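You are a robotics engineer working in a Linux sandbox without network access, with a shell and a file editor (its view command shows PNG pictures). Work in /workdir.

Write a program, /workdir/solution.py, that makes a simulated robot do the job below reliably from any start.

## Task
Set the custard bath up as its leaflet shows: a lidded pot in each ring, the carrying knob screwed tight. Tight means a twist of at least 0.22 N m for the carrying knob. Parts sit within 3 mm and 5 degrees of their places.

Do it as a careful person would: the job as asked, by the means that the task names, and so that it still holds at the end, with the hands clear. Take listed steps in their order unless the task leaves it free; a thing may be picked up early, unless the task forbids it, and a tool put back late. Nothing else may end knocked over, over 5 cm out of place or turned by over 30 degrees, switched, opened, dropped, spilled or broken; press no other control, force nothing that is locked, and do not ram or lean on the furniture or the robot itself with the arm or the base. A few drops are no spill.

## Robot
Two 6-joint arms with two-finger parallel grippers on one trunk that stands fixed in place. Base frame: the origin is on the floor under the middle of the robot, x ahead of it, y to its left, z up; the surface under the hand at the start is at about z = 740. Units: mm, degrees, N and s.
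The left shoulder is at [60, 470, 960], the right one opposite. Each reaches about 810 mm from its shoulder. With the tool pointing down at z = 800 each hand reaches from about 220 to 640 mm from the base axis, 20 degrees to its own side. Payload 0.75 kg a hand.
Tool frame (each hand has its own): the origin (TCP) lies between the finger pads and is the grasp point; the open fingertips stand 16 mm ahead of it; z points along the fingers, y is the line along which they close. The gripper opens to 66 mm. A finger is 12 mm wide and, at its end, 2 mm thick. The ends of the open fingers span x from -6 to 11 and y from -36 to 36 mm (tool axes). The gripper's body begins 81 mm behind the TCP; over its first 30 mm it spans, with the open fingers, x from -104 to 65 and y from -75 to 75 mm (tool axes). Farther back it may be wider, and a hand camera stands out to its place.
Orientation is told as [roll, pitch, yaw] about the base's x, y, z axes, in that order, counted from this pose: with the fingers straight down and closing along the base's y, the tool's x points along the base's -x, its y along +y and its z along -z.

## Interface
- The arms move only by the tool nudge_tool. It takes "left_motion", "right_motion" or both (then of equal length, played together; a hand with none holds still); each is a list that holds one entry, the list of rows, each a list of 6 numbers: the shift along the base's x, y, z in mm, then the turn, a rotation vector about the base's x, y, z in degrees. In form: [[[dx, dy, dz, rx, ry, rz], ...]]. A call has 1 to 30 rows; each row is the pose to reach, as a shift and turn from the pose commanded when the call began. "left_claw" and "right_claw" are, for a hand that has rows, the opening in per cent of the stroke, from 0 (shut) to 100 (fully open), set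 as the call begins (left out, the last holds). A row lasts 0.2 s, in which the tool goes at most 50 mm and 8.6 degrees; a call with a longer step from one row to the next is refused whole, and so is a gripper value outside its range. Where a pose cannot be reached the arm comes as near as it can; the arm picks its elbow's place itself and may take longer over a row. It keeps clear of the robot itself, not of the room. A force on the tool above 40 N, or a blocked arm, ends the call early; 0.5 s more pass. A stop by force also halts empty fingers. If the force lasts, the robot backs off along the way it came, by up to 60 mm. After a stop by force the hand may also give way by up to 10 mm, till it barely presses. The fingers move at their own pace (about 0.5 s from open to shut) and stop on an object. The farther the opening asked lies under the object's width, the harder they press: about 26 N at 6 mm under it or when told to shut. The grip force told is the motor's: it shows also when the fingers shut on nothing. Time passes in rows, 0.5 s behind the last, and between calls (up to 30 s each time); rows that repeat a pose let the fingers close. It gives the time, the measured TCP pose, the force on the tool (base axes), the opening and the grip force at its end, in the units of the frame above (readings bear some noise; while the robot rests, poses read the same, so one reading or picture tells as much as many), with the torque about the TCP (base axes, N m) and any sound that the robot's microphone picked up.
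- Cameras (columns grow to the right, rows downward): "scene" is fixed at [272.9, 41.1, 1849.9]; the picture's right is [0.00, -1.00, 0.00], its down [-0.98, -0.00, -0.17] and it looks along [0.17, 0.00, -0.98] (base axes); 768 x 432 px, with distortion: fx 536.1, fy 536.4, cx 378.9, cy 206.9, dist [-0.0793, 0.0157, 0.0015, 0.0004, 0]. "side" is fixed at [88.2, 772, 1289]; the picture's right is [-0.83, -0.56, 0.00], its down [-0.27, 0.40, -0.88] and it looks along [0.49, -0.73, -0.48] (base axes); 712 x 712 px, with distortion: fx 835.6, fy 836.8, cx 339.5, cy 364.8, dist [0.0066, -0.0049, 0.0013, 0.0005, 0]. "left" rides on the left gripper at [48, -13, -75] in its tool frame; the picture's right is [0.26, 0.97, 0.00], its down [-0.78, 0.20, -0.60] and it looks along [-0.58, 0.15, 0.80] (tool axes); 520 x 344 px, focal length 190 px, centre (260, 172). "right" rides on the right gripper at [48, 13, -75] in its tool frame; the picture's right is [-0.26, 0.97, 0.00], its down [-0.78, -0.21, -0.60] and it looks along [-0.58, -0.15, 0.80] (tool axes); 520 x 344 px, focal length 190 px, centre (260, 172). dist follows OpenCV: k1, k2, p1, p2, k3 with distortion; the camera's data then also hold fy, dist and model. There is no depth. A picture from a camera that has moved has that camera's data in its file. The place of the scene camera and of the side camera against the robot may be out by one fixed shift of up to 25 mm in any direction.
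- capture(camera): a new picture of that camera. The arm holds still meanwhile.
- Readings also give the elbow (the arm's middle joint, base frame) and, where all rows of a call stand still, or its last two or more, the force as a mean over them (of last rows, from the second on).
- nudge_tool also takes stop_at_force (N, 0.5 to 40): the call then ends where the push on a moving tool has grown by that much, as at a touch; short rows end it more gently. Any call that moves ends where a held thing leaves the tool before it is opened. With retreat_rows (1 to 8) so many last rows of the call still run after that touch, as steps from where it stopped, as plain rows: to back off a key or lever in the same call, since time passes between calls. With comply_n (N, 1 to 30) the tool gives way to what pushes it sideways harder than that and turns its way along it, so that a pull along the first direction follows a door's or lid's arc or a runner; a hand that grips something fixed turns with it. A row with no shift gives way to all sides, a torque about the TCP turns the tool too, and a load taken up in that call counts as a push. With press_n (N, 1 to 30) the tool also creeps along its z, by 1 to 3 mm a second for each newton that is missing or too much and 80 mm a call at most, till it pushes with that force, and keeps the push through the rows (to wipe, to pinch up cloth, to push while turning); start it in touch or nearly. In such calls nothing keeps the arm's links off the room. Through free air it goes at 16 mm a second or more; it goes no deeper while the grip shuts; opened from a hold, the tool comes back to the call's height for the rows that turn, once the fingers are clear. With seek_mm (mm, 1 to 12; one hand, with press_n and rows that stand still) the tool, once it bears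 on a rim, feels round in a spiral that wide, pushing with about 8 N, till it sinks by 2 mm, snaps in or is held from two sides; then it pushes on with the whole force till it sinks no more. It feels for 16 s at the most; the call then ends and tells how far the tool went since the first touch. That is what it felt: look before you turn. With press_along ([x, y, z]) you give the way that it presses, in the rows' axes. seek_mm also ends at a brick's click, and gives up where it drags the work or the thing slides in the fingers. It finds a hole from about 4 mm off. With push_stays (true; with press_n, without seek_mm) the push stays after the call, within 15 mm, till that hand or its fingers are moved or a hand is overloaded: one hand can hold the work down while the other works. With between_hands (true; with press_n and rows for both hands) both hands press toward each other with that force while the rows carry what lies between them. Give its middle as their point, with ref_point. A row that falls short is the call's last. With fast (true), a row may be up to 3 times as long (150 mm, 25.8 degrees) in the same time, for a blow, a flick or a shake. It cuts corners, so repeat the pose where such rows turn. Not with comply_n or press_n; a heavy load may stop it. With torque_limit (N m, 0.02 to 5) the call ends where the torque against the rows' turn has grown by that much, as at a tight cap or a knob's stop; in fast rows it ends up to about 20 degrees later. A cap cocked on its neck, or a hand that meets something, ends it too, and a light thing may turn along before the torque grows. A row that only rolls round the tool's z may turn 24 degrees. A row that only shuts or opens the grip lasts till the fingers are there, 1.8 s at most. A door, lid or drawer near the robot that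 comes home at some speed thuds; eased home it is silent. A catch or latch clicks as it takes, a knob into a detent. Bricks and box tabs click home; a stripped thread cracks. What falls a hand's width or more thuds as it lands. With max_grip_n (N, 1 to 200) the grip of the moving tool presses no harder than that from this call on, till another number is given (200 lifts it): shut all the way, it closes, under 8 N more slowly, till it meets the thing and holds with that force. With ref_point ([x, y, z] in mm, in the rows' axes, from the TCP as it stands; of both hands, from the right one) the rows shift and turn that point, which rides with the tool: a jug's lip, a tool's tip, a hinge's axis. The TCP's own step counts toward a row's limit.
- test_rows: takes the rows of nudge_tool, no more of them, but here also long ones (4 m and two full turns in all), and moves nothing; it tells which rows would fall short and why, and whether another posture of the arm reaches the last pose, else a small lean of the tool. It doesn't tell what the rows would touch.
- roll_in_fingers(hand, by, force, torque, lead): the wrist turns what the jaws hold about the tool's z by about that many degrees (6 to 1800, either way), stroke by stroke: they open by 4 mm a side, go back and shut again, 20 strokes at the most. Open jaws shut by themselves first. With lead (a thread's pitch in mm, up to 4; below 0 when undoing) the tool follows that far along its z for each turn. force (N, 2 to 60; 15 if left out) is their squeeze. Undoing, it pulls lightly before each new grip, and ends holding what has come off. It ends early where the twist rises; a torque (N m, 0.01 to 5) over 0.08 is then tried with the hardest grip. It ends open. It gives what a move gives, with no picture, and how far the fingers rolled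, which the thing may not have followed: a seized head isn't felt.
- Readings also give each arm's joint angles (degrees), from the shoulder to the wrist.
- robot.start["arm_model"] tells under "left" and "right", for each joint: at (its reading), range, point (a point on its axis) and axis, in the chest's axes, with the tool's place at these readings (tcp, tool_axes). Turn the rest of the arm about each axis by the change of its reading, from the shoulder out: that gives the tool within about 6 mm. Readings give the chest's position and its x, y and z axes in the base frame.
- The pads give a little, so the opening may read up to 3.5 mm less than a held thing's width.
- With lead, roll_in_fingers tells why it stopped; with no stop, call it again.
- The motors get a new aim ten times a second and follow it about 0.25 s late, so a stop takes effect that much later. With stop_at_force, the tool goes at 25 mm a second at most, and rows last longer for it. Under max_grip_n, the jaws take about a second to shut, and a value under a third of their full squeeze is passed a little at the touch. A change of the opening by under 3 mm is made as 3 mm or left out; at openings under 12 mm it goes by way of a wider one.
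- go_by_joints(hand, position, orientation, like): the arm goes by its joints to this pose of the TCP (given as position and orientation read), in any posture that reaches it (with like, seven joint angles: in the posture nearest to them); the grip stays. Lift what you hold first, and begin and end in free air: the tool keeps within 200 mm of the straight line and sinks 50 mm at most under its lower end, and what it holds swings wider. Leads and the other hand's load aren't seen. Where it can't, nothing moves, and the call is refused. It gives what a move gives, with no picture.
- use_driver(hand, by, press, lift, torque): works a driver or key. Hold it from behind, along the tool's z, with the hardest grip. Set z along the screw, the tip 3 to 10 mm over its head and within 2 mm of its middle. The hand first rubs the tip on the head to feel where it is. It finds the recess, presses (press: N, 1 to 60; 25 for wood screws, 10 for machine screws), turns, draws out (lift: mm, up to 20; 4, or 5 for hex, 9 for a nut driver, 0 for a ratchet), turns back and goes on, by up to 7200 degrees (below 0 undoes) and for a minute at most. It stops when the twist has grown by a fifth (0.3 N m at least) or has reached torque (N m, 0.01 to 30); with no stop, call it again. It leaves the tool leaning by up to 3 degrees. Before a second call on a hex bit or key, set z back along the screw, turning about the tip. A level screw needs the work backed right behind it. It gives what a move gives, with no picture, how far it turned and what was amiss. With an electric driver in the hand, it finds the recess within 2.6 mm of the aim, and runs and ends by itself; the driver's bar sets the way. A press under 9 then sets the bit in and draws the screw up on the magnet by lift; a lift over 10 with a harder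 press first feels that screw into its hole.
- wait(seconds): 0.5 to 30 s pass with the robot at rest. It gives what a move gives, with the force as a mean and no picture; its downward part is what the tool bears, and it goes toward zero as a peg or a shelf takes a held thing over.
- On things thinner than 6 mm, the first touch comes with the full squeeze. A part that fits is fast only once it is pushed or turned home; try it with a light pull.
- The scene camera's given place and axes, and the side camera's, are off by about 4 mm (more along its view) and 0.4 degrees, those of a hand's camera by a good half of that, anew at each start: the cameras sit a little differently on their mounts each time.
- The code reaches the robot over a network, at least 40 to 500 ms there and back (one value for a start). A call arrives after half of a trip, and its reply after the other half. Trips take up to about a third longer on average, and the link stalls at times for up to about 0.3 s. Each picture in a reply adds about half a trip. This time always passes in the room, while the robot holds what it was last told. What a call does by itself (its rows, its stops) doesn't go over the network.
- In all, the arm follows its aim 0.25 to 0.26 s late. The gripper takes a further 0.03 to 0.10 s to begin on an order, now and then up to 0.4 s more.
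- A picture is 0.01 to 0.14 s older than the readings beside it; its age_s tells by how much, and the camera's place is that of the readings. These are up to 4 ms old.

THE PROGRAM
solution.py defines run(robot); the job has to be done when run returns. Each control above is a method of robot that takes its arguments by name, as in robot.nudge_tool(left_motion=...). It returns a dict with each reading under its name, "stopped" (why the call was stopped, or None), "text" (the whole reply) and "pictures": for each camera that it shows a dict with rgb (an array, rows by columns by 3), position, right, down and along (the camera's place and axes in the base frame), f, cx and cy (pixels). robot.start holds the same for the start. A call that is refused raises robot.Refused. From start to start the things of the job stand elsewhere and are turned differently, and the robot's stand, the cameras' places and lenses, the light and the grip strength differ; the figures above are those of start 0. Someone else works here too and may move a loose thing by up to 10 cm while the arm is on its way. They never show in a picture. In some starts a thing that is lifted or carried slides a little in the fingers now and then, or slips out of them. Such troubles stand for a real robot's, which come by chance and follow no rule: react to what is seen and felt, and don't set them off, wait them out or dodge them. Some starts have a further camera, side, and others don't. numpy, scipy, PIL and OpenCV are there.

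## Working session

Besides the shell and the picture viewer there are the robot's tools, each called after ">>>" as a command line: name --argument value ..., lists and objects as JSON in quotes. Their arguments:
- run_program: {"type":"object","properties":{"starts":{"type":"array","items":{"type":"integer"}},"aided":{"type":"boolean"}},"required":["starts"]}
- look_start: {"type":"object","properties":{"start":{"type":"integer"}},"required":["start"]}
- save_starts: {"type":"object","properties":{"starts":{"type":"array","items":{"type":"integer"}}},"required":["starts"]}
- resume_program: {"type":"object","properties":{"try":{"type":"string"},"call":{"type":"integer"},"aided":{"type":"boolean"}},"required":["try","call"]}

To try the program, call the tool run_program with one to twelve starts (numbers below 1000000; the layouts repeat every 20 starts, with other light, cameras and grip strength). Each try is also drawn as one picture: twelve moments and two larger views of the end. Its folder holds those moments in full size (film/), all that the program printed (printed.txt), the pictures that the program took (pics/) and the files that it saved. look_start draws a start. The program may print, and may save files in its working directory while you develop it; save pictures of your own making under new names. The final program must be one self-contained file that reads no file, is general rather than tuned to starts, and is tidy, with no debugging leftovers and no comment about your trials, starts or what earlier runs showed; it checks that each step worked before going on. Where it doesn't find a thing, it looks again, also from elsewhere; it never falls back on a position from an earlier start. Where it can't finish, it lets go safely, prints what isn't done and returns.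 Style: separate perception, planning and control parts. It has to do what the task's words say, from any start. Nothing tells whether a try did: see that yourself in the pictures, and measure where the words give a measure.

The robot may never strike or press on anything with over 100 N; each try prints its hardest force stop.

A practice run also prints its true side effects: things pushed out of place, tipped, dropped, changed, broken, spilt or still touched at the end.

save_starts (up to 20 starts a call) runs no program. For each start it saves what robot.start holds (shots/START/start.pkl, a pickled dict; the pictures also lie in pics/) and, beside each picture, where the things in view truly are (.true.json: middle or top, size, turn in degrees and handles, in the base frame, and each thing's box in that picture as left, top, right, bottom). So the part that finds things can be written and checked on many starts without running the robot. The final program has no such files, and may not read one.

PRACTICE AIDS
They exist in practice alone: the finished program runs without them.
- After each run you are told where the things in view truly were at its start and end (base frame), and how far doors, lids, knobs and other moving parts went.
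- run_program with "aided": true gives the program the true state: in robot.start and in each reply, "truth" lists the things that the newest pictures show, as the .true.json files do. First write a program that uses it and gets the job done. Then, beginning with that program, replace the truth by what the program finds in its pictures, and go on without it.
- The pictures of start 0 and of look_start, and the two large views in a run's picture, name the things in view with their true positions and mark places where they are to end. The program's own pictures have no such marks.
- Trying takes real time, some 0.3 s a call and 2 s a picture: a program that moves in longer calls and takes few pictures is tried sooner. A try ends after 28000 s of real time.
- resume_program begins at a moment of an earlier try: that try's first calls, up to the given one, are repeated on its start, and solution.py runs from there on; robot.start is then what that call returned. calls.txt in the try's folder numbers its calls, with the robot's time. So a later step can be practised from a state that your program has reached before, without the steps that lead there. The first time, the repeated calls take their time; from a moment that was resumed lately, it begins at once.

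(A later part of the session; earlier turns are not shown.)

```bash
cd /workdir && cat src/60_job.py
```

```text
# ======================================================================================================
# The job
# ======================================================================================================

POST_SEATS = {TRIVET: 5., SLEEVE: 32., HOLDER: 47.}     # heights above the pan's foot
KNOB_STARTED, KNOB_HOME = 120., 113.
POT_SEAT, LID_SEAT = -32.4, 52.3                        # heights above the holder's foot and the pot's
FIRM_TWIST, LEAST_TWIST = .42, .33                      # N m as read, which includes the wrist's own friction
STROKE_END = 150 * DEG
ATTEMPTS = 6
BEARABLE_COSTS = (4, 8, 14, np.inf)                     # how much worse than the best a hold may be, try by try


class Job:
    """The steps of the leaflet. Each one can be begun again after trouble."""

    def __init__(self, robot):
        self.refusal = robot.Refused
        self.estimate = Estimate()
        self.eyes = Eyes(robot, self.estimate)
        self.handler = Handler(Rig(robot, self.estimate), self.eyes)
        self.pan, self.holder, self.knob = map(self.estimate.first, (PAN, HOLDER, KNOB))
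        self.pan_home, self.pots, self.lids = None, [], {}

    def steps(self):
        yield 'get the arms ready', self.prepare
        yield 'find the pan', self.sight_pan
        yield 'draw the pan within reach', self.draw_pan_near
        for kind, height in POST_SEATS.items():
            yield f'put the {kind.name} on the post', partial(self.fit, kind, self.post_seat(height))
        yield 'start the knob on its thread', self.start_knob
        yield 'screw the knob tight', self.tighten_knob
        for number in range(4):
            yield f'set pot {number + 1} in its ring', self.fit_pot
        for number in range(4):
            yield f'put the lid on pot {number + 1}', partial(self.fit_lid, number)
        yield 'look the bath over', self.inspect
        yield 'slide the pan back to where it stood', self.push_pan_back
        yield 'take the hands clear', self.handler.park

    def attempt(self, step):
        """Tries a step until it works. What is twice not where it should be is looked for from scratch."""
        unseen = []
        for left in reversed(range(ATTEMPTS)):
            try:
                self.free_hands()
                if unseen.count(self.pan) > 1:
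                    self.sight_pan()
                    unseen.clear()
                return step()
            except (Trouble, self.refusal) as trouble:
                if not left:
                    raise
                print(f'{trouble}; trying again')
                if isinstance(trouble, Unseen) and not trouble.part.hand:
                    if trouble.part in unseen and trouble.part is not self.pan:
                        self.estimate.note_fall(trouble.part)
                    unseen.append(trouble.part)

    def free_hands(self):
        """Puts a held part aside, or else straight down."""
        for part in self.estimate.parts:
            arm = self.handler.arms.get(part.hand)
            if arm:
                with suppress(Trouble):
                    self.handler.put_aside(arm, part, self.handler.resting_spots(part))
            if part.hand:
                self.handler.let_down(arm, part)

    # -- finding the parts

    def prepare(self):
        for hand, arm in self.handler.arms.items():
            arm.start_at(rest_joints(hand))
            if not self.eyes.calibrate(hand):
                arm.roll(60 * DEG, WIDEST_ROLL)
                self.eyes.calibrate(hand)

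    def sight_pan(self):
        """Views the pan from above and from both hands. If it stands still, that shows how far each camera is out."""
        self.estimate.start_afresh()
        self.survey(PAN)
        for hand in HANDS:
            views = self.handler.viewpoints(self.estimate.pose(self.pan)(UP * 40), 160, [hand])
            if not any([self.eyes.look(hand, self.estimate.bath)[0] for _ in views]):
                raise Unseen(self.pan)
        self.handler.park()
        if self.pan in self.eyes.view_scene():
            raise Trouble('the pan moved while it was being viewed')

    def loose(self, kind):
        return [part for part in self.estimate.known if part.kind is kind and not part.fitted]

    def survey(self, kind):
        """Finds what has moved or fallen, and gives the loose parts of a kind."""
        def missing():
            return PAN if self.pan.lost else None if self.loose(kind) else kind

        self.handler.park()
        self.eyes.view_scene()
        for part in self.estimate.parts:
            if part.fallen or (part.lost and part.kind is missing() and part is not self.pan):
                self.find_fallen(part)
        for hand, arm in self.handler.arms.items():
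            for posture in search_postures(hand):
                if missing():
                    self.handler.travel(arm, posture)
                    self.eyes.search_below(hand)
        if missing():
            raise Trouble(f'the {missing().name} is nowhere to be seen')
        return self.loose(kind)

    def find_fallen(self, part):
        """Takes a close look at one lead after the other, until the part is surely found."""
        kind, estimate, obstacles, best = part.kind, self.estimate, Obstacles.of(self.estimate), FAIR_CLOSE_SCORE
        for lead in self.eyes.leads(part):
            beneath = obstacles.lift_needed(np.array([(*lead[:2], TABLE_Z)]), kind.radius, 0)
            levels = TABLE_Z + np.arange(4, max(beneath, 0) + 12, 16)
            with suppress(Trouble):
                viewpoints = self.handler.viewpoints(np.r_[lead[:2], levels.mean() + 20], 75 + kind.radius)
                hands, views = zip(*[(hand, self.eyes.close_view(hand, part)) for hand in viewpoints])
                seen = self.eyes.make_out(part, views, lead, levels)
                if seen.score > best:
                    best = seen.score
                    estimate.put(part, seen.pose, doubt(1.5, 2, 3, 3), estimate.riding(hands[-1], seen.pose.p))
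            if best > SURE_CLOSE_SCORE:
                break
        part.fallen = False

    # -- the pan

    def draw_pan_near(self):
        handler, estimate, opening = self.handler, self.estimate, approach_opening(PAN)
        for _ in range(ATTEMPTS):
            self.survey(PAN)
            pose = estimate.pose(self.pan)
            spot = work_spot(pose, Obstacles.of(estimate, estimate.bath))
            if min(norm(WORK_SPOT - pose.p), norm(spot - pose.p)) < 30:
                return
            hold, yaw, end = best_slide(drawing_holds(), opening, pose, spot, Obstacles.of(estimate, [self.pan]))
            arm = handler.approach(self.pan, hold, yaw, opening)
            if self.pan_home is None:
                self.pan_home = estimate.pose(self.pan).p
            handler.pinch(arm, PAN)
            try:
                handler.slide_pan(arm, end, short=8, pinched=True)
            finally:
                arm.slacken()
                arm.set_fingers(PAN.grip_width + RELEASE_GAP)
            handler.leave_pan(arm)
        raise Trouble('the pan does not come within reach')

    def push_pan_back(self):
        handler, estimate, home = self.handler, self.estimate, self.pan_home
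        for _ in range(ATTEMPTS):
            self.survey(PAN)
            pose = estimate.pose(self.pan)
            if home is None or norm(home - pose.p) < 35:
                return
            hold, yaw, end = best_slide(pushing_holds(), FULL_OPENING, pose, home, Obstacles.of(estimate, [self.pan]))
            arm = handler.approach(self.pan, hold, yaw, FULL_OPENING, STAND_OFF)
            arm.line(arm.tool.shifted(STAND_OFF * heading(yaw)), 3, free=False)
            try:
                handler.slide_pan(arm, end, short=22)
            finally:
                arm.line(arm.tool.shifted(-15 * heading(yaw)), free=False)
            handler.leave_pan(arm)
        raise Trouble('the pan does not get back to where it stood')

    # -- parts that are set in place

    def nearest(self, kind, seat):
        return min(self.survey(kind), key=lambda part: norm(self.handler.offset(part, seat)))

    def fetch(self, part, seat):
        """Brings a part above its seat, and gives the arm and the part.

        Where no hold does well for that, the part is first put down within easy reach of the hand that can seat it.
        """
        handler, estimate, kind, rise = self.handler, self.estimate, part.kind, seat.depth + HOVER
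        for bearable in BEARABLE_COSTS:
            pose, end, obstacles = estimate.pose(part), seat.pose(estimate), Obstacles.of(estimate, [part])
            direct, detour = best_seating(kind, pose, end, rise, obstacles), []
            least, hand = easiest_seating(kind, end, rise, obstacles)
            if direct[0] >= least + bearable:
                spots = handler.resting_spots(part, hand if pose.tilt < 30 * DEG else None)
                detour = possible([best_detour(kind, pose, spots, obstacles)])
            arm = handler.take(part, *cheapest(detour or [direct], f'no hand can take the {kind.name} where it is'))
            if not detour:
                handler.bring(arm, part, seat)
                return arm, part
            handler.put_aside(arm, part, spots)
            self.draw_pan_near()
            part = self.nearest(kind, seat) if part.lost else part
        raise Trouble(f'no hand can bring the {kind.name} to its place')

    def post_seat(self, height):
        return Seat(self.pan, UP * height, POST_TOP - height, slack=6)

    def sits(self, part, seat):
        offset, tilt = self.handler.offset(part, seat), self.estimate.pose(part).tilt
        return (not part.lost and abs(offset[2]) < seat.play and norm(offset[:2]) < seat.slack
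                and tilt < (8 if seat.base is self.pan else 4) * DEG)

    def fit(self, kind, seat):
        """Sets the nearest loose part of a kind into a seat, and checks how it sits."""
        handler, estimate, part = self.handler, self.estimate, self.nearest(kind, seat)
        if not self.sits(part, seat):
            arm, part = self.fetch(part, seat)
            handler.lower(arm, part, seat)
            handler.leave(arm, part)
        if not self.sits(part, seat):
            raise Trouble(f'the {kind.name} does not sit right')
        aside = handler.offset(part, seat) * (1, 1, 0) * (seat.base is not self.pan)
        pose = Pose(seat.pose(estimate).p + aside, turn_z(estimate.pose(part).yaw))
        estimate.put(part, pose, doubt(.4, .6, .4, 1), estimate.following(self.pan, pose.p))
        part.fitted = True
        return part

    def fit_pot(self):
        """Fills the farthest free ring. The pot's play in it makes up for half of the holder's play on the post."""
        holder, pots = self.estimate.pose(self.holder), [self.estimate.pose(pot).p for pot in self.pots]
        free = [ring for ring in RING_CENTRES if all(norm((holder(ring) - pot)[:2]) > POT.radius for pot in pots)]
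        ring = max(free, key=lambda ring: norm(holder(ring) - SHOULDER['right']))
        askew = np.clip(wrap(self.estimate.pose(self.pan).yaw - holder.yaw, HOLDER.period), -3 * DEG, 3 * DEG)
        seat = Seat(self.holder, turn_z(askew / 2) @ ring + UP * POT_SEAT, 3 - POT_SEAT, slack=2.6)
        self.pots.append(self.fit(POT, seat))

    def fit_lid(self, number):
        self.lids[number] = self.fit(LID, Seat(self.pots[number], UP * LID_SEAT, 6, slack=3))

    def inspect(self):
        """Looks from above whether every lid is still on its pot, and puts back those that aren't."""
        groups = [[lid] for lid in self.lids.values()]
        self.estimate.loosen(self.estimate.bath, doubt(1.5, 0, 0, 1))
        seen = [self.eyes.look(hand, *groups)
                for hand in self.handler.viewpoints(self.estimate.pose(self.pan)(UP * 80), 130)]
        for (number, lid), there in zip(list(self.lids.items()), np.any(seen, axis=0)):
            if not there:
                self.estimate.note_fall(lid)
                self.fit_lid(number)

    # -- the knob

    def start_knob(self):
        """Sets the knob on the stud, gives it a first turn and tries with a light pull whether the thread has it."""
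        handler, seat = self.handler, replace(self.post_seat(KNOB_STARTED), play=2)
        arm, knob = self.fetch(self.nearest(KNOB, seat), seat)
        arm.roll(-STROKE_END - arm.joints[5], 16 * DEG)
        handler.lower(arm, knob, seat)
        cocked = arm.roll(2 * STROKE_END, 12 * DEG, torque_limit=.2)
        before = arm.tool
        arm.line(before.shifted(UP * 6), free=False)
        if arm.tool.p[2] > before.p[2] + 3.5:
            handler.rise(arm, 20)
            raise Trouble('the thread did not take the knob')
        arm.line(before, free=False)
        if cocked:
            arm.roll(-STROKE_END - arm.joints[5], 8 * DEG, torque_limit=.3)
            handler.rise(arm, 20)
            raise Trouble('the knob binds on its first turn')
        handler.release(arm, knob)
        knob.fitted = True

    def arm_at_knob(self):
        """The arm whose open fingers are round the started knob. If there is none, one is brought there."""
        estimate, opening = self.estimate, KNOB.grip_width + RELEASE_GAP
        for arm in self.handler.arms.values():
            if norm(arm.tool(PAD) - estimate.pose(self.knob)(UP * KNOB.grip_height)) < 25:
                return arm
        self.draw_pan_near()
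        pose, obstacles = estimate.pose(self.knob), Obstacles.of(estimate, [self.knob])
        hold, yaw = cheapest([(cost, hold, yaw) for hold in map(rolling_hold, HANDS) for cost, yaw
                              in hold.yaw_costs(pose, obstacles, HOVER, opening)], 'no hand reaches the knob')
        return self.handler.approach(self.knob, hold, yaw, opening)

    def tighten_knob(self):
        handler, estimate, knob, seat = self.handler, self.estimate, self.knob, self.post_seat(KNOB_HOME)
        arm = self.arm_at_knob()
        hold = rolling_hold(arm.hand)
        for _ in range(14):
            arm.roll(-STROKE_END - arm.joints[5], WIDEST_ROLL)
            estimate.loosen(estimate.bath, doubt(1, 0, 0, 1.5))
            handler.expect(arm, estimate.bath)
            place = seat.pose(estimate).p + UP * np.clip(handler.offset(knob, seat)[2], 0, KNOB_STARTED - KNOB_HOME)
            handler.reach(arm, hold.tool(Pose(place), (arm.tool @ hold.grip).yaw), KNOB.name)
            handler.grasp(arm, knob, KNOB)
            twist = self.snug(arm) if arm.roll(2 * STROKE_END, 8 * DEG, torque_limit=.15) else 0
            handler.release(arm, knob)
            if twist > LEAST_TWIST:
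                estimate.loosen(estimate.bath, doubt(1, 0, 0, 6))
                handler.expect(arm, estimate.bath)
                if handler.offset(knob, seat)[2] > seat.play:
                    raise Trouble('the knob binds before it is home')
                return
        raise Trouble('the knob does not come tight')

    def snug(self, arm):
        """Turns the seated knob on by degrees, bearing down so that the pan stays put. Gives the twist reached."""
        arm.line(arm.tool.shifted(UP * -6), free=False)
        twists = [0]
        while max(twists) < FIRM_TWIST and len(twists) < 22:
            arm.roll(DEG, .4 * DEG)
            twists.append(arm.twist)
        return max(twists)


def run(robot):
    job = Job(robot)
    steps = list(job.steps())
    try:
        while steps:
            job.attempt(steps[0][1])
            steps.pop(0)
    except Exception as trouble:
        print(f'Giving up: {trouble}. Not done: {"; ".join(name for name, _ in steps)}.')
        with suppress(Trouble, robot.Refused):
            job.free_hands()
            job.handler.park()
```

```bash
cd /workdir && cat src/35_eyes.py src/25_search.py
```

```text
TABLE_MIDDLE, TABLE_HALF, TABLE_BACK = np.array([460., 0., 0.]), (270, 560), 730
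BETWEEN_HANDS = (270, 480)      # half the size of what the scene camera sees between the resting hands
LEAST_SCORE = {PAN: .48, TRIVET: .58, LID: .57, SLEEVE: .55, POT: .56, KNOB: .65, HOLDER: .3}
FAIR_CLOSE_SCORE, SURE_CLOSE_SCORE = .57, .7
# How far a held part may slide and turn in the fingers: between any two pictures, and now and then.
GRIP_CREEP = np.r_[.5, .1, .5, np.array([.5, 1.2, .4]) * DEG]
GRIP_SLIDE = np.r_[3, .3, 3, np.array([3, 12, 2]) * DEG]


class Eyes:
    """Takes the pictures and keeps the estimate true to them."""

    def __init__(self, robot, estimate):
        self.robot, self.estimate = robot, estimate
        self.overview = None    # the latest view from above
        self.last_shown = {}    # for each part, the colours of the latest such view in which its place was known

    def _picture(self, camera):
        return Picture(self.robot.capture(camera=camera)['pictures'][camera])

    def _hand_picture(self, hand):
        picture = self._picture(hand)
        self.estimate.cover_fingers(hand, picture)
        return picture

    def calibrate(self, hand):
        """Finds how a hand's camera sits, from the fingers in its picture."""
        picture = self._picture(hand)
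        mount = tool_at(hand, self.estimate.joints[hand]).inverse @ picture.given_pose
        fit = fit_fingers(picture, mount, self.estimate.openings[hand])
        self.estimate.mounts[hand] = fit.pose.inverse
        return fit.support > .8

    # -- parts that are about where they are expected

    def look(self, hand, *groups):
        """Takes a picture from a hand. Gives for each group of parts, which move as one, whether it is seen."""
        estimate, picture = self.estimate, self._hand_picture(hand)
        pinch = estimate.tool(hand) @ Pose(PAD)
        for part in estimate.parts:
            if part.hand == hand:
                estimate.loosen([part], GRIP_CREEP, pinch)
        found = estimate.observe(hand, picture, estimate.known)

        def seen(group):
            if mostly_found(group, found):
                return True
            if group[0].hand:
                return estimate.seek(hand, picture, group, GRIP_SLIDE, pinch)
            return estimate.seek(hand, picture, group, doubt(5, 0, 0, 4))

        return [seen(group) for group in groups]

    def confirm_way_up(self, hand, knob):
        """Gives whether a close picture shows the knob the way up that it is thought to be; corrects that if not."""
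        estimate, camera = self.estimate, self.estimate.camera(hand)
        thought = camera.inverse @ estimate.pose(knob)
        seen = true_way_up(self._hand_picture(hand), thought)
        if seen is not thought:
            estimate.put(knob, camera @ seen, doubt(1.5, 2, 3, 13), estimate.riding(hand, camera(seen.p)))
        return seen is thought

    def view_scene(self):
        """Takes a picture from above, looks for the loose parts that aren't where they were, and gives those."""
        estimate, picture = self.estimate, self._picture('scene')
        estimate.scene_camera.anchor = picture.given_pose
        self.overview = Searcher(picture, estimate.pose(estimate.scene_camera))
        moved = [part for part in estimate.known if self._stands_free(part) and not self._overview_shows(part)]
        for part in moved:
            part.lost = True
        self._search(self.overview, TABLE_MIDDLE, TABLE_HALF, partial(estimate.following, estimate.scene_camera))
        self.last_shown.update({part: self.overview.colours for part in estimate.known})
        return moved

    def _has_room(self, kind, place, but=()):
        return all(norm((place - self.estimate.pose(other).p)[:2]) > .7 * (kind.radius + other.kind.radius)
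                   for other in self.estimate.known if other not in but and not other.fitted)

    def _stands_free(self, part):
        pose = self.estimate.pose(part)
        return pose.tilt < SLIGHT_TILT and not part.fitted and self._has_room(part.kind, pose.p, [part])

    def _overview_shows(self, part):
        turns = np.arange(-44, 45, 4) * DEG if part.kind is PAN else [0]
        pose = self.estimate.pose(part).upright()
        sighting = self.overview.best_near(part.kind, pose, 22, turns)
        return sighting.score > LEAST_SCORE[part.kind] and abs(wrap(sighting.pose.yaw - pose.yaw)) < 14 * DEG

    # -- lost parts that stand upright

    def search_below(self, hand):
        camera = self.estimate.camera(hand)
        ray = camera.R @ (0, -.45, 1)
        middle = (camera.p + ray * (BOARD_Z - camera.p[2]) / ray[2]) * (1, 1, 0)
        view = Searcher(self._hand_picture(hand), camera)
        self._search(view, middle, (170, 170), partial(self.estimate.riding, hand))

    def _search(self, view, middle, half_size, follows):
        """Looks for the lost parts. `follows` tells how a point's error depends on that of the camera."""
        for kind in STOCK:
            lost = [part for part in self.estimate.parts if part.kind is kind and part.lost and not part.fallen]
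            level = TABLE_Z if kind is PAN else BOARD_Z
            for sighting in view.find(kind, middle + UP * level, half_size) if lost else []:
                place, clear = sighting.pose.p, sighting.score > LEAST_SCORE[kind]
                if lost and clear and place[0] < TABLE_BACK and self._has_room(kind, place):
                    rows, ray = follows(place), place - view.camera.p
                    rows[:3] -= np.outer(ray / ray[2], rows[2])
                    rows[3:5] = 0
                    self._place(lost.pop(), sighting.pose, rows)

    def _place(self, part, pose, follows):
        estimate = self.estimate
        if part.kind is not PAN:
            height = 5 if part in self.last_shown else 1.2
            estimate.put(part, pose, doubt(4, height, .3, {HOLDER: 5, KNOB: 13}.get(part.kind, 0)), follows)
            return
        before = estimate.pose(part)
        pose = Pose(pose.p, turn_z(before.yaw + wrap(pose.yaw - before.yaw, PAN.period)))
        estimate.put(part, pose, doubt(4, .3, .1, 4), follows)
        for rider in estimate.bath[1:]:
            moved = pose @ before.inverse @ estimate.pose(rider)
            estimate.put(rider, moved, doubt(1, .5, .3, 1), estimate.following(part, moved.p))

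    # -- parts that have fallen

    def _lookalikes(self, part):
        """The other parts that might be taken for this one: its twins, and the small parts that lie about."""
        return [other for other in self.estimate.known if other is not part
                and (other.kind is part.kind or (other.kind.radius < 50 and not other.fitted))]

    def leads(self, part):
        """Places that are worth a close look for a fallen part, as the picture from above suggests them."""
        kind, middle = part.kind, TABLE_MIDDLE + UP * BOARD_Z
        others = [self.estimate.pose(other).p for other in self._lookalikes(part)]
        places = [sighting.pose(kind.mesh.middle) for sighting in self.overview.find(kind, middle, TABLE_HALF)
                  if sighting.score > .9 * LEAST_SCORE[kind] and sighting.pose.p[0] < TABLE_BACK
                  and all(norm(sighting.pose.p - other) > 28 for other in others)][:1]
        if part in self.last_shown:
            novelties = list(self.overview.novelties(self.last_shown[part], kind, middle, BETWEEN_HANDS)[:2])
            places = places + novelties if kind in (TRIVET, HOLDER) else novelties + places
            places.append(np.r_[self.estimate.pose(part).p[:2], BOARD_Z])
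        return places

    def close_view(self, hand, part):
        """A hand's view without the part's lookalikes."""
        estimate, picture = self.estimate, self._hand_picture(hand)
        found = estimate.observe(hand, picture, [other for other in estimate.known if other is not part])
        for other in self._lookalikes(part):
            corners = (estimate.camera(hand).inverse @ estimate.pose(other))(other.kind.mesh.corners)
            if found.get(other, True) and corners[:, 2].min() > 20:
                picture.cover(corners, 1)
        return Searcher(picture, estimate.camera(hand), on_bare_wood=False)

    def make_out(self, part, views, lead, levels):
        """The likeliest way in which a fallen part lies on one of these levels, by close views of a lead."""
        kind, ray = part.kind, lead - self.overview.camera.p

        def on_the_ray(pose):
            return pose.shifted((lead + ray * (pose(kind.mesh.middle)[2] - lead[2]) / ray[2]) * (1, 1, 0))

        poses = [on_the_ray(kind.mesh.resting(axes).shifted(UP * z)) for axes in attitudes(kind) for z in levels]
        rough = [best_first([view.best_near(kind, pose, 30 + kind.radius / 2, slack=3) for pose in poses])[:9]
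                 for view in views]
        bodies = partial(self.estimate.bodies, but=[part])
        return best_first([settle(kind, sighting.pose, views, bodies) for sighting in sum(rough, [])])[0]
# A colour is told by its brightness against the wood, red over green and green over blue, all as logarithms.
# Each material has a usual colour and a spread about it.
COLOURS = {
    'steel': ((.3, .04, .04), (.45, .08, .11)), 'black': ((-.8, .04, .02), (.3, .12, .15)),
    'white': ((.5, .07, .08), (.3, .08, .11)), 'cream': ((.45, .05, .1), (.25, .07, .09)),
    'clay': ((-.2, .42, .35), (.35, .12, .16)), 'custard': ((.1, .19, .61), (.3, .09, .13)),
    'red': ((-.25, .88, .2), (.45, .22, .16)), 'blue': ((-.3, -.12, -.2), (.45, .18, .15)),
    'wood': ((0, .23, .31), (.4, .07, .07)), 'anything': ((0, 0, 0), (9, 9, 9))}

SPREAD_ON_DISC = np.array([heading(2.4 * i) * np.sqrt(i / 80) for i in range(1, 81)])


def log_colours(rgb):
    logs = np.log(rgb + 6)
    colours = np.stack([logs.mean(2), logs[..., 0] - logs[..., 1], logs[..., 1] - logs[..., 2]], -1)
    wood = (abs(colours[..., 1] - .3) < .17) & (abs(colours[..., 2] - .36) < .16)
    colours[..., 0] -= np.median(colours[..., 0][wood] if wood.mean() > .02 else colours[..., 0])
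    return colours


def likeness_to(material, colours):
    usual, spread = np.float32(COLOURS[material])
    return 30 / (30 + norm((colours - usual) / spread) ** 4)


@dataclass
class Sighting:
    pose: Pose
    score: float


def best_first(sightings):
    return sorted(sightings, key=lambda sighting: -sighting.score)


class Searcher:
    """Looks through one picture for parts, by their lines and colours."""

    def __init__(self, picture, camera, on_bare_wood=True):
        self.picture, self.camera, self.on_bare_wood = picture, camera, on_bare_wood
        self.colours = log_colours(picture.rgb)
        self.likeness = {name: np.where(picture.clear, likeness_to(name, self.colours), .3) for name in COLOURS}

    def _cells(self, points):
        return self.picture.cells(self.picture.project(self.camera.inverse(points)))

    def roughness(self, place, radius):
        """About zero where a level disc shows nothing but bare wood of one shade."""
        cells = self._cells(place + SPREAD_ON_DISC * radius)
        return self.colours[cells].std(0).sum() + 1 - self.likeness['wood'][cells].mean()

    def novelties(self, earlier_colours, kind, middle, half_size):
        """Places on a level rectangle, the likeliest first, where such a part has turned up since an earlier view."""
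        xs, ys = (np.arange(-half, half, 3) for half in half_size)
        places = middle + np.stack(np.meshgrid(xs, ys, 0), -1)[:, :, 0]
        changed = norm(cv2.GaussianBlur(self.colours - earlier_colours, (0, 0), 1) / (.22, .1, .1)) > 1
        alike = np.max([self.likeness[material] for material in set(kind.mesh.materials)], axis=0)
        evidence = cv2.GaussianBlur((changed * alike)[self._cells(places)], (0, 0), kind.radius / 4)
        peaks = (evidence == cv2.dilate(evidence, np.ones((9, 9)))) & (evidence > max(.3 * evidence.max(), .01))
        return places[peaks][np.argsort(-evidence[peaks])]

    def scores(self, kind, pose, shifts, slack):
        """From 0 to 1: how well the picture shows such a part at the pose, moved by each of the level shifts."""
        mesh, seen = PAN_WITH_ANYTHING if kind is PAN else kind.mesh, self.camera.inverse @ pose
        moves = shifts @ self.camera.R[:2]
        if seen.p[2] < 25:
            return np.zeros(len(shifts))

        def spots(points, tangents):
            pixels, normals, motion = self.picture.project_edges(seen, points, tangents)
            return pixels + np.einsum('nij,sj->sni', motion[..., :3], moves, optimize=True), normals

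        lines = self.picture.line_strength(*spots(*outline_samples(self.picture, mesh, seen, 100)), slack)
        points, materials = face_samples(mesh, seen, 60)
        rows, columns = self.picture.cells(spots(points, points)[0])
        groups = {material: materials == material for material in set(materials)}
        colour = np.average([self.likeness[m][rows[:, g], columns[:, g]].mean(1) for m, g in groups.items()],
                            axis=0, weights=[np.sqrt(g.sum()) for g in groups.values()])
        scores = (lines.sum(1) / max(lines.shape[1], 1)) ** .6 * colour ** .4
        if self.on_bare_wood:
            ground = SPREAD_ON_DISC * (kind.radius + 14)
            ground = ground[unhidden(seen(ground), [(mesh, seen)])]
            bare = self.likeness['wood'][self.picture.cells(spots(ground, ground)[0])].sum(1) / max(len(ground), 1)
            scores *= (.3 + .7 * bare) ** (len(ground) / 100)
        return scores

    def best_near(self, kind, pose, size, turns=(0,), slack=1):
        """The best sighting within a level square round a pose, turned by any of these angles."""
        step = 1.4 * slack ** .7 * norm(pose.p - self.camera.p) / self.picture.focal[0]
        axis = np.linspace(-size / 2, size / 2, max(int(size / step) + 1, 5))
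        shifts = np.stack(np.meshgrid(axis, axis), -1).reshape(-1, 2)
        poses = [pose @ Pose(R=turn_z(angle)) for angle in turns]
        scores = np.array([self.scores(kind, turned, shifts, slack) for turned in poses])
        which, shift = np.unravel_index(scores.argmax(), scores.shape)
        return Sighting(poses[which].shifted(np.r_[shifts[shift], 0]), scores.max())

    def find(self, kind, middle, half_size):
        """Sightings of upright parts of a kind on a level rectangle, the best first."""
        size = min(.2 * norm(middle - self.camera.p), 2 * kind.radius + 10)
        xs, ys = (size * np.arange(-round(half / size), round(half / size) + 1) for half in half_size)
        turns = np.arange(0, kind.period, 10 * DEG) if kind is HOLDER else [0.]
        rough = [self.best_near(kind, Pose(middle + (x, y, 0)), size, turns) for x in xs for y in ys]
        turns = np.arange(0, kind.period + 1e-6, 4 * DEG)
        fine = [self.best_near(kind, sighting.pose, max(size / 10, 8), turns)
                for sighting in best_first(rough)[:4 if kind.period else 16]]
        kept = []
        for sighting in best_first(fine):
            if all(norm(sighting.pose.p - other.pose.p) > 1.5 * kind.radius for other in kept):
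                kept.append(sighting)
        return kept


def attitudes(kind):
    """Axes in which a part may come to rest after a fall, close enough together to begin a fit from.

    The sleeve is the same either way up.
    """
    tilts = np.arange(0, 61, 12) if kind in (TRIVET, HOLDER) else np.arange(0, 91 if kind is SLEEVE else 181, 15)
    turns = np.arange(0, 90, 10) * DEG if kind is HOLDER else [0]
    return [turn(heading(azimuth) * tilt) @ turn_z(angle) for tilt in tilts * DEG for angle in turns
            for azimuth in np.linspace(0, 2 * np.pi, int(19 * np.sin(tilt) + 1.01), endpoint=False)]


def settle(kind, pose, views, bodies):
    """Fits a part to several views from a rough pose. `bodies` gives the other things in a camera's frame."""
    supports = []
    for spread, view in itertools.product((1, .6, .3), views):
        covariance = np.diag(spread * np.repeat([5, 8 * DEG], 3)) ** 2
        fit = fit_mesh(view.picture, kind.mesh, view.camera.inverse @ pose, covariance, bodies(view.camera), .25)
        pose = view.camera @ fit.pose if fit else pose
        supports.append(fit.support if fit else .3)
    scores = [view.best_near(kind, pose, 4).score for view in views]
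    above_table = pose(kind.mesh.corners)[:, 2].min() > TABLE_Z - 9
    return Sighting(pose, above_table * np.mean(supports[-len(views):] + scores))


def true_way_up(picture, pose):
    """The knob's pose in a camera's frame, turned over if the picture shows its other end.

    Seen along its axis, the knob has much the same outline from both ends, but only one of them has the dark bore.
    """
    turned_over = pose @ Pose(UP * 2 * KNOB.grip_height, turn_y(np.pi))
    head_on, boss_on = sorted((pose, turned_over), key=lambda either: either.R[:, 2] @ either.p)
    cells = picture.cells(picture.project(head_on(SPREAD_ON_DISC * 12.5 + UP * KNOB_TOP)))
    shades = cv2.GaussianBlur(log_colours(picture.rgb)[..., 0], (0, 0), 1.7)[cells]
    if head_on.R[:, 2] @ unit(head_on.p) > -np.cos(36 * DEG) or not picture.clear[cells].all():
        return pose
    return boss_on if np.median(shades) - shades.min() > .6 else head_on
```

```bash
cd /workdir && cat src/55_handling.py src/15_parts.py
```

```text
@dataclass
class Seat:
    """Where a part belongs: at an offset from another part.

    It has to go down by `depth` from its first touch. It sits right within `play` in height and `slack` sideways.
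    """
    base: Part
    offset: np.ndarray
    depth: float
    slack: float
    play: float = 2.5

    def pose(self, estimate):
        return estimate.pose(self.base).upright() @ Pose(self.offset)


class Handler:
    """Takes, carries and sets down parts under the eyes' guidance."""

    def __init__(self, rig, eyes):
        self.eyes, self.estimate = eyes, rig.estimate
        self.arms = {hand: Arm(rig, hand) for hand in HANDS}

    # -- empty hands

    def rise(self, arm, height):
        height = min(height, headroom(arm.hand, tool_at(arm.hand, arm.joints)))
        if height > 3:
            arm.line(arm.tool.shifted(UP * height), 8 if height < 40 else 16)

    def _swing_over(self, arm, joints):
        self.rise(arm, CLEAR_Z - arm.tool.p[2])
        for posture in travel_postures(arm.hand, arm.joints, joints, Obstacles.of(self.estimate)):
            if abs(posture - arm.joints).max() > 1.5 * DEG and arm.swing(posture):
                raise Trouble(f'the {arm.hand} arm was stopped on its way')

    def park(self, but=None):
        for hand, arm in self.arms.items():
            if arm is not but and abs(arm.joints - rest_joints(hand)).max() > 10 * DEG:
                self._swing_over(arm, rest_joints(hand))

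    def travel(self, arm, joints):
        self.park(but=arm)
        self._swing_over(arm, joints)

    def hover_over(self, arm, goal, height):
        """Takes an empty hand to a place above a tool pose."""
        lifted = goal.shifted(UP * min(height, headroom(arm.hand, goal) - 20))
        self.travel(arm, raised(arm.hand, self.estimate.joints_to_reach(arm.hand, lifted), goal.p[2] + height))

    def viewpoints(self, place, distance, hands=HANDS):
        """Takes an open hand to one view of a place after the other, and yields that hand at each."""
        hand, tools = viewing_tools(hands, place, distance, Obstacles.of(self.estimate))
        arm = self.arms[hand]
        for tool in tools:
            self.travel(arm, self.estimate.joints_to_reach(hand, tool))
            if arm.opening < FULL_OPENING - 4:
                arm.set_fingers(FULL_OPENING)
            yield hand

    def expect(self, arm, *groups):
        """Looks from a hand and insists on seeing each group of parts."""
        for group, seen in zip(groups, self.eyes.look(arm.hand, *groups)):
            if not seen:
                raise Unseen(group[0])

    def reach(self, arm, goal, name):
        """Goes the last way to a tool pose, which nothing should be in."""
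        for tolerance in (1.6, 3, 4):
            arm.line(goal, 7)
            miss = norm(arm.tool(PAD) - goal(PAD))
            if not tolerance < miss < 7:
                break
        if miss > tolerance:
            raise Trouble(f'something stops the fingers at the {name}')

    def approach(self, part, hold, yaw, opening, stand_off=0.):
        """Brings the open fingers into a hold on a resting part, or that far short of it."""
        kind, estimate, arm = hold.kind, self.estimate, self.arms[hold.hand]
        group = estimate.bath if part in estimate.bath else [part]
        estimate.loosen(group, doubt(3, 0, 0, 2))
        first, (*_, radius, top), middle = estimate.pose(part), kind.columns[0], UP * kind.grip_height
        clear = top - kind.grip_height + radius * np.sin(first.stance().tilt) + 8
        in_part = first.inverse @ hold.tool(first.stance(), yaw)

        def goal(height):
            pose = estimate.pose(part)
            if first.tilt > SLIGHT_TILT:
                tool = pose @ in_part
                away = unit(UP / 2 - tool.R[:, 1] * tool.R[2, 1] / 2 - tool.R[:, 2])
            else:
                tool = hold.tool(Pose(pose(middle) - middle), yaw + (kind is HOLDER) * wrap(pose.yaw - first.yaw))
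                away = UP
            return tool.shifted(away * min(height, headroom(arm.hand, tool)) - stand_off * heading(yaw))

        self.hover_over(arm, goal(0), clear + 60)
        self.eyes.look(arm.hand, group)
        arm.line(goal(clear + 35), opening=opening)
        self.expect(arm, group)
        arm.line(goal(clear + 6))
        self.expect(arm, group)
        if part.kind is KNOB and not self.eyes.confirm_way_up(arm.hand, part):
            raise Trouble('the knob lies the other way up')
        self.reach(arm, goal(0), kind.name)
        return arm

    def pinch(self, arm, kind):
        arm.set_fingers(0)
        if abs(arm.opening - kind.grip_width) > 4:
            arm.set_fingers(approach_opening(kind))
            raise Trouble(f'the fingers missed the {kind.name}')
        arm.grasped = kind

    # -- hands that hold a part

    def grasp(self, arm, part, kind):
        self.pinch(arm, kind)
        pose, across = self.estimate.pose(part), arm.tool.R[:, 1]
        centred = pose.shifted(across * (across @ (arm.tool.p - pose(UP * kind.grip_height))))
        self.estimate.put(part, centred, doubt(1, 1, 1.5, 4 if kind is KNOB else 1.5), hand=arm.hand)

    def holds(self, arm, part):
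        """Whether the part is still between the fingers. If not, it counts as fallen."""
        if part.hand and arm.opening < arm.grasped.grip_width - 10:
            self.estimate.note_fall(part)
        return not part.lost

    def _hold(self, arm, part):
        if not self.holds(arm, part):
            raise Trouble(f'the {part.kind.name} slipped out of the fingers')
        return Hold(arm.hand, arm.grasped, self.estimate.grip(part))

    def _check_hold(self, arm, part, *others):
        self._hold(arm, part)
        self.expect(arm, [part], *others)
        return self._hold(arm, part)

    def take(self, part, hold, yaw):
        arm = self.approach(part, hold, yaw, approach_opening(hold.kind))
        self.grasp(arm, part, hold.kind)
        self.rise(arm, LIFT_OFF)
        self.estimate.note_load(arm.hand, 2)
        self._check_hold(arm, part)
        return arm

    def _carry(self, arm, part, ends):
        """Carries a held part to the best of some tool poses, and gives that pose."""
        for _ in range(3):
            path = first_path(self._hold(arm, part), arm.tool, ends, Obstacles.of(self.estimate, [part]))
            if not path:
                raise Trouble(f'there is no way to carry the {part.kind.name} as it is held')
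            if not arm.through(path):
                return path[-1]
        raise Trouble(f'the {arm.hand} arm was stopped as it carried the {part.kind.name}')

    def bring(self, arm, part, seat):
        """Carries a held part to just above its seat."""
        obstacles = Obstacles.of(self.estimate, [part])
        self._carry(arm, part, self._hold(arm, part).arrivals(seat.pose(self.estimate), obstacles, seat.depth + HOVER))

    def _tool_over(self, arm, part, seat, yaw, height):
        """The tool pose in which a held part is at a height over its seat."""
        pose = seat.pose(self.estimate)
        if part.kind is HOLDER:
            yaw += wrap(pose.yaw - yaw, HOLDER.period)
        return self._hold(arm, part).tool(Pose(pose.p + UP * height), yaw)

    def offset(self, part, seat):
        return self.estimate.pose(part).p - seat.pose(self.estimate).p

    def _line_up(self, arm, part, seat, yaw):
        """Looks and corrects until the held part hangs straight, just above its seat."""
        self._check_hold(arm, part)
        for _ in range(3):
            arm.line(self._tool_over(arm, part, seat, yaw, seat.depth + 5), 6)
            self._check_hold(arm, part, self.estimate.bath)
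            if norm(self.offset(part, seat)[:2]) < 1.8 and self.estimate.pose(part).tilt < 2 * DEG:
                return

    def _sink(self, arm, part, seat, yaw):
        """Lets a held part down in short stretches, so that it never presses hard. Gives whether it got home.

        A soft arm that is held up slides outward and the way it leans, so the aim keeps a little to the other side.
        """
        height = seat.depth + 2
        outward = unit((arm.tool.p - SHOULDER[arm.hand]) * (1, 1, 0))
        back = -.4 * outward - 2 * arm.tool.R[:, 2] * (1, 1, 0)
        while height > 0:
            height -= 9 if height > seat.depth - 30 else 17
            height = height if height > 3 else -2
            arm.line(self._tool_over(arm, part, seat, yaw, height).shifted(back), 5, free=False)
            if self.offset(part, seat)[2] > height + 4.5:
                return False
        return True

    def lower(self, arm, part, seat):
        """Lets a held part down into its seat; where it catches or lands off centre, lifts it and tries again."""
        estimate, yaw = self.estimate, self.estimate.pose(part).yaw
        for tries in range(5):
            self._line_up(arm, part, seat, yaw)
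            home = self._sink(arm, part, seat, yaw)
            self._hold(arm, part)
            estimate.note_load(arm.hand)
            estimate.loosen(estimate.bath, doubt(1.5, 0, 0, 1 if home else 3.5))
            estimate.loosen([part], GRIP_SLIDE * (.15 if home else .5), arm.tool @ Pose(PAD))
            self.eyes.look(arm.hand, [part], estimate.bath)
            offset = self.offset(part, seat)
            if home and abs(offset[2]) < seat.play and norm(offset[:2]) < seat.slack * (.75 + .1 * tries):
                return
            self.rise(arm, seat.depth + 14 - offset[2])
            self._hold(arm, part)
            estimate.loosen([part], GRIP_SLIDE * .5, arm.tool @ Pose(PAD))
        raise Trouble(f'the {part.kind.name} does not go down into its place')

    def release(self, arm, part):
        arm.slacken()
        pose = self.estimate.pose(part)
        pose = pose.upright() if pose.tilt < SLIGHT_TILT else pose
        arm.set_fingers(arm.grasped.grip_width + RELEASE_GAP)
        self.estimate.put(part, pose, doubt(1.2, 1.5, 1.5, 3), self.estimate.riding(arm.hand, pose.p))
        self.estimate.note_load(arm.hand, 2)

    def leave(self, arm, part):
        """Lets go of a part and draws back. Unless it is then seen where it was left, it counts as fallen."""
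        self.release(arm, part)
        for _ in range(2):
            self.rise(arm, 30)
            if self.eyes.look(arm.hand, [part], self.estimate.bath)[0]:
                return
            self.estimate.loosen([part], doubt(2, 4, 6, 0))
        self.estimate.note_fall(part)

    def resting_spots(self, part, taker=None):
        obstacles = Obstacles.of(self.estimate, [part])
        return resting_spots(part.kind, self.estimate.pose(part).p, obstacles, self.eyes.overview.roughness, taker)

    def put_aside(self, arm, part, spots):
        """Puts a held part down at one of the spots, on the table or on a board, whichever it meets there."""
        ends = landings(self._hold(arm, part), arm.tool, spots, Obstacles.of(self.estimate, [part]))
        tool = self._carry(arm, part, ends).shifted(-LANDING * UP)
        for height in (BOARD_Z - TABLE_Z - 4, -3):
            arm.line(tool.shifted(UP * height), 5, free=False)
            if arm.tool.p[2] > tool.p[2] + height + 2.2:
                break
        self._hold(arm, part)
        leaning = self.estimate.pose(part).tilt > SLIGHT_TILT
        self.leave(arm, part)
        if leaning:
            self.estimate.note_fall(part)

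    def let_down(self, arm, part):
        """Lowers a held part until it rests on whatever is below it, and lets go."""
        goal = arm.tool
        while TABLE_Z < goal.p[2] > arm.tool.p[2] - 3:
            goal = goal.shifted(UP * -7)
            arm.line(goal, 5, free=False)
        self.leave(arm, part)

    # -- the pan

    def slide_pan(self, arm, spot, short, pinched=False):
        """Slides the pan, which the fingers are on, to a spot or so much short of it.

        Fingers that pinch the pan take their height from it, or they would press it down.
        """
        estimate, pan = self.estimate, self.estimate.first(PAN)
        first, strain = arm.tool, np.zeros(6)
        ahead = unit(spot - estimate.pose(pan).p)
        for _ in range(14):
            way = (spot - estimate.pose(pan).p) * (1, 1, 0)
            if way @ ahead < short:
                return
            before, stride = arm.tool(PAD), unit(way) * min(norm(way), 50)
            strain = arm.haul(first.shifted((before - first(PAD)) * (1, 1, pinched) + stride), strain)
            estimate.shift(estimate.bath, (arm.tool(PAD) - before) * (1, 1, 0))
            estimate.loosen(estimate.bath, doubt(3, 0, 0, 4), Pose(arm.tool(PAD)))
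            estimate.note_load(arm.hand, 2)
            self.expect(arm, estimate.bath)
        raise Trouble('the pan does not slide')

    def leave_pan(self, arm):
        self.estimate.note_load(arm.hand, 3)
        self.estimate.loosen(self.estimate.bath, doubt(2, 0, 0, 2))
        self.rise(arm, 80)
        self.expect(arm, self.estimate.bath)
POST_TOP, WALL_RADIUS, KNOB_TOP = 123.5, 102., 29.
RING_CENTRES = [np.array([41. * x, 41. * y, 0.]) for x in (1, -1) for y in (1, -1)]


def pan_mesh(inside, *more):
    bowl = sweep(section(96), [(99, 0, 'blue'), (105.7, 39.8, 'black'), (104.4, 42), (102.5, 39.8, 'cream'), *inside])
    bends = np.array([(103, -28.3, 33.1), (127.7, -21.1, 36), (127.7, 21.1, 36), (103, 28.3, 33.1)])
    handles = [rod(a * (s, s, 1), b * (s, s, 1), 4.2, 'blue') for s in (1, -1) for a, b in zip(bends, bends[1:])]
    return Mesh(bowl, *more, *handles)


def empty_pan_mesh():
    post = sweep(SQUARE, [(6, 4, 'steel'), (6, 107.9, 'steel'), (4.2, 112.3), (0, 112.3)])
    stud = sweep(section(16), [(3.9, 112.3, 'steel'), (3.9, 121.7), (3, POST_TOP, 'steel'), (0, POST_TOP)])
    return pan_mesh([(96, 8), (90, 4), (7, 4)], post, stud)


def post_end_mesh():
    """The post as it shows from above, through the trivet's bore."""
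    return Mesh(sweep(SQUARE, [(5.6, 90, 'steel'), (5.6, 107.9), (0, 108)]),
                sweep(section(16), [(3.3, 122.5, 'steel'), (3.3, POST_TOP), (0, POST_TOP)]))


def trivet_mesh():
    plate = sweep(section(96), [(13.5, 9, 'steel'), (91, 9), (91, 9.7), (13.5, 9.7)])
    hub = sweep(section(32), [(13.5, 9.7, 'steel'), (13.5, 27, 'steel'), (8.87, 27, 'black'), (8.87, 2.7), (14, 0)])
    return Mesh(plate, hub)


def sleeve_mesh():
    return Mesh(sweep(section(32), [(11, 0, 'red'), (14.4, 0), (14.4, 14), (13.8, 15), (9.96, 15, 'red'),
                                    (8.9, 1.8), (11, 0)]))


def holder_mesh():
    ring = [(28.5, 2.5, 'steel'), (33.7, 2.5), (33.7, 3), (28.5, 3), (28.5, 2.5), (33.7, 2.5)]
    tube = sweep(SQUARE, [(10.5, 3, 'steel'), (10.5, 66, 'steel'), (6.2, 66, 'black'), (6.2, 0)])
    return Mesh(tube, *(sweep(section(40), ring, Pose(centre)) for centre in RING_CENTRES))


def knob_mesh():
    boss = sweep(section(24), [(0, 0, 'black'), (9.8, 0), (11, 15)])
    head = sweep(section(48, 8, .095), [(0, 15, 'black'), (18.75, 15), (18.75, 26.3), (10, 26.3)])
    top = sweep(section(32), [(17, 26.3, 'black'), (16.25, KNOB_TOP), (0, KNOB_TOP)])
    return Mesh(boss, head, top)


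def pot_mesh():
    return Mesh(sweep(section(48), [(0, 0, 'clay'), (21, 0, 'clay'), (25.35, 8), (26, 18), (25.25, 58, 'white'),
                                    (23.15, 58, 'white'), (23.15, 46, 'custard'), (0, 46)]))


def lid_mesh():
    return Mesh(sweep(section(48), [(0, 0, 'white'), (21, 0), (22, 7.3), (26.6, 7.3), (26.6, 8.6),
                                    (6.7, 16.7, 'clay'), (8.3, 28), (6.7, 30), (0, 30)]))


@dataclass(frozen=True, eq=False)
class Kind:
    """What is known of a sort of part. Its frame stands in the middle of its foot, z up."""
    name: str
    mesh: Mesh
    radius: float
    grip_height: float
    grip_width: float       # as the gripper reads it
    columns: tuple          # its room, as tubes (x, y, inner radius, outer radius, top); the first one is gripped
    period: float = 0.      # the turn after which it looks the same again; 0 if it is round


PAN = Kind('pan', empty_pan_mesh(), 106, 33, 4.3, ((0, 0, 98, 106, 42), (0, 0, 0, 8.5, 110), (0, 0, 0, 4, POST_TOP),
                                                  (108, 0, 0, 33, 41), (-108, 0, 0, 33, 41)), np.pi)
TRIVET = Kind('trivet', trivet_mesh(), 91, 21, 26.4, ((0, 0, 0, 14, 27), (0, 0, 0, 91, 10)))
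SLEEVE = Kind('sleeve', sleeve_mesh(), 14.5, 11, 27.3, ((0, 0, 0, 14.5, 15),))
HOLDER = Kind('holder', holder_mesh(), 92, 52, 20.5, ((0, 0, 0, 15, 66), (0, 0, 0, 28, 3),
                                                      *((x, y, 28.5, 34, 3) for x, y, _ in RING_CENTRES)), np.pi / 2)
KNOB = Kind('knob', knob_mesh(), 19, 20, 36.3, ((0, 0, 0, 19, KNOB_TOP),), np.pi / 4)
POT = Kind('pot', pot_mesh(), 26, 47, 51, ((0, 0, 0, 26, 58),))
LID = Kind('lid', lid_mesh(), 27, 25, 15.4, ((0, 0, 0, 9, 30), (0, 0, 0, 27, 12)))
PAN_HANDLES = replace(PAN, columns=PAN.columns[-2:])
LID_BY_ITS_RIM = replace(LID, grip_height=8, grip_width=51.5)
KNOB_BY_ITS_BOSS = replace(KNOB, grip_height=7, grip_width=20)
STOCK = {PAN: 1, TRIVET: 1, LID: 4, SLEEVE: 1, POT: 4, KNOB: 1, HOLDER: 1}
POST_END = post_end_mesh()
PAN_WITH_ANYTHING = pan_mesh([(100, 27), (99, 27, 'anything'), (0, 27)])
```

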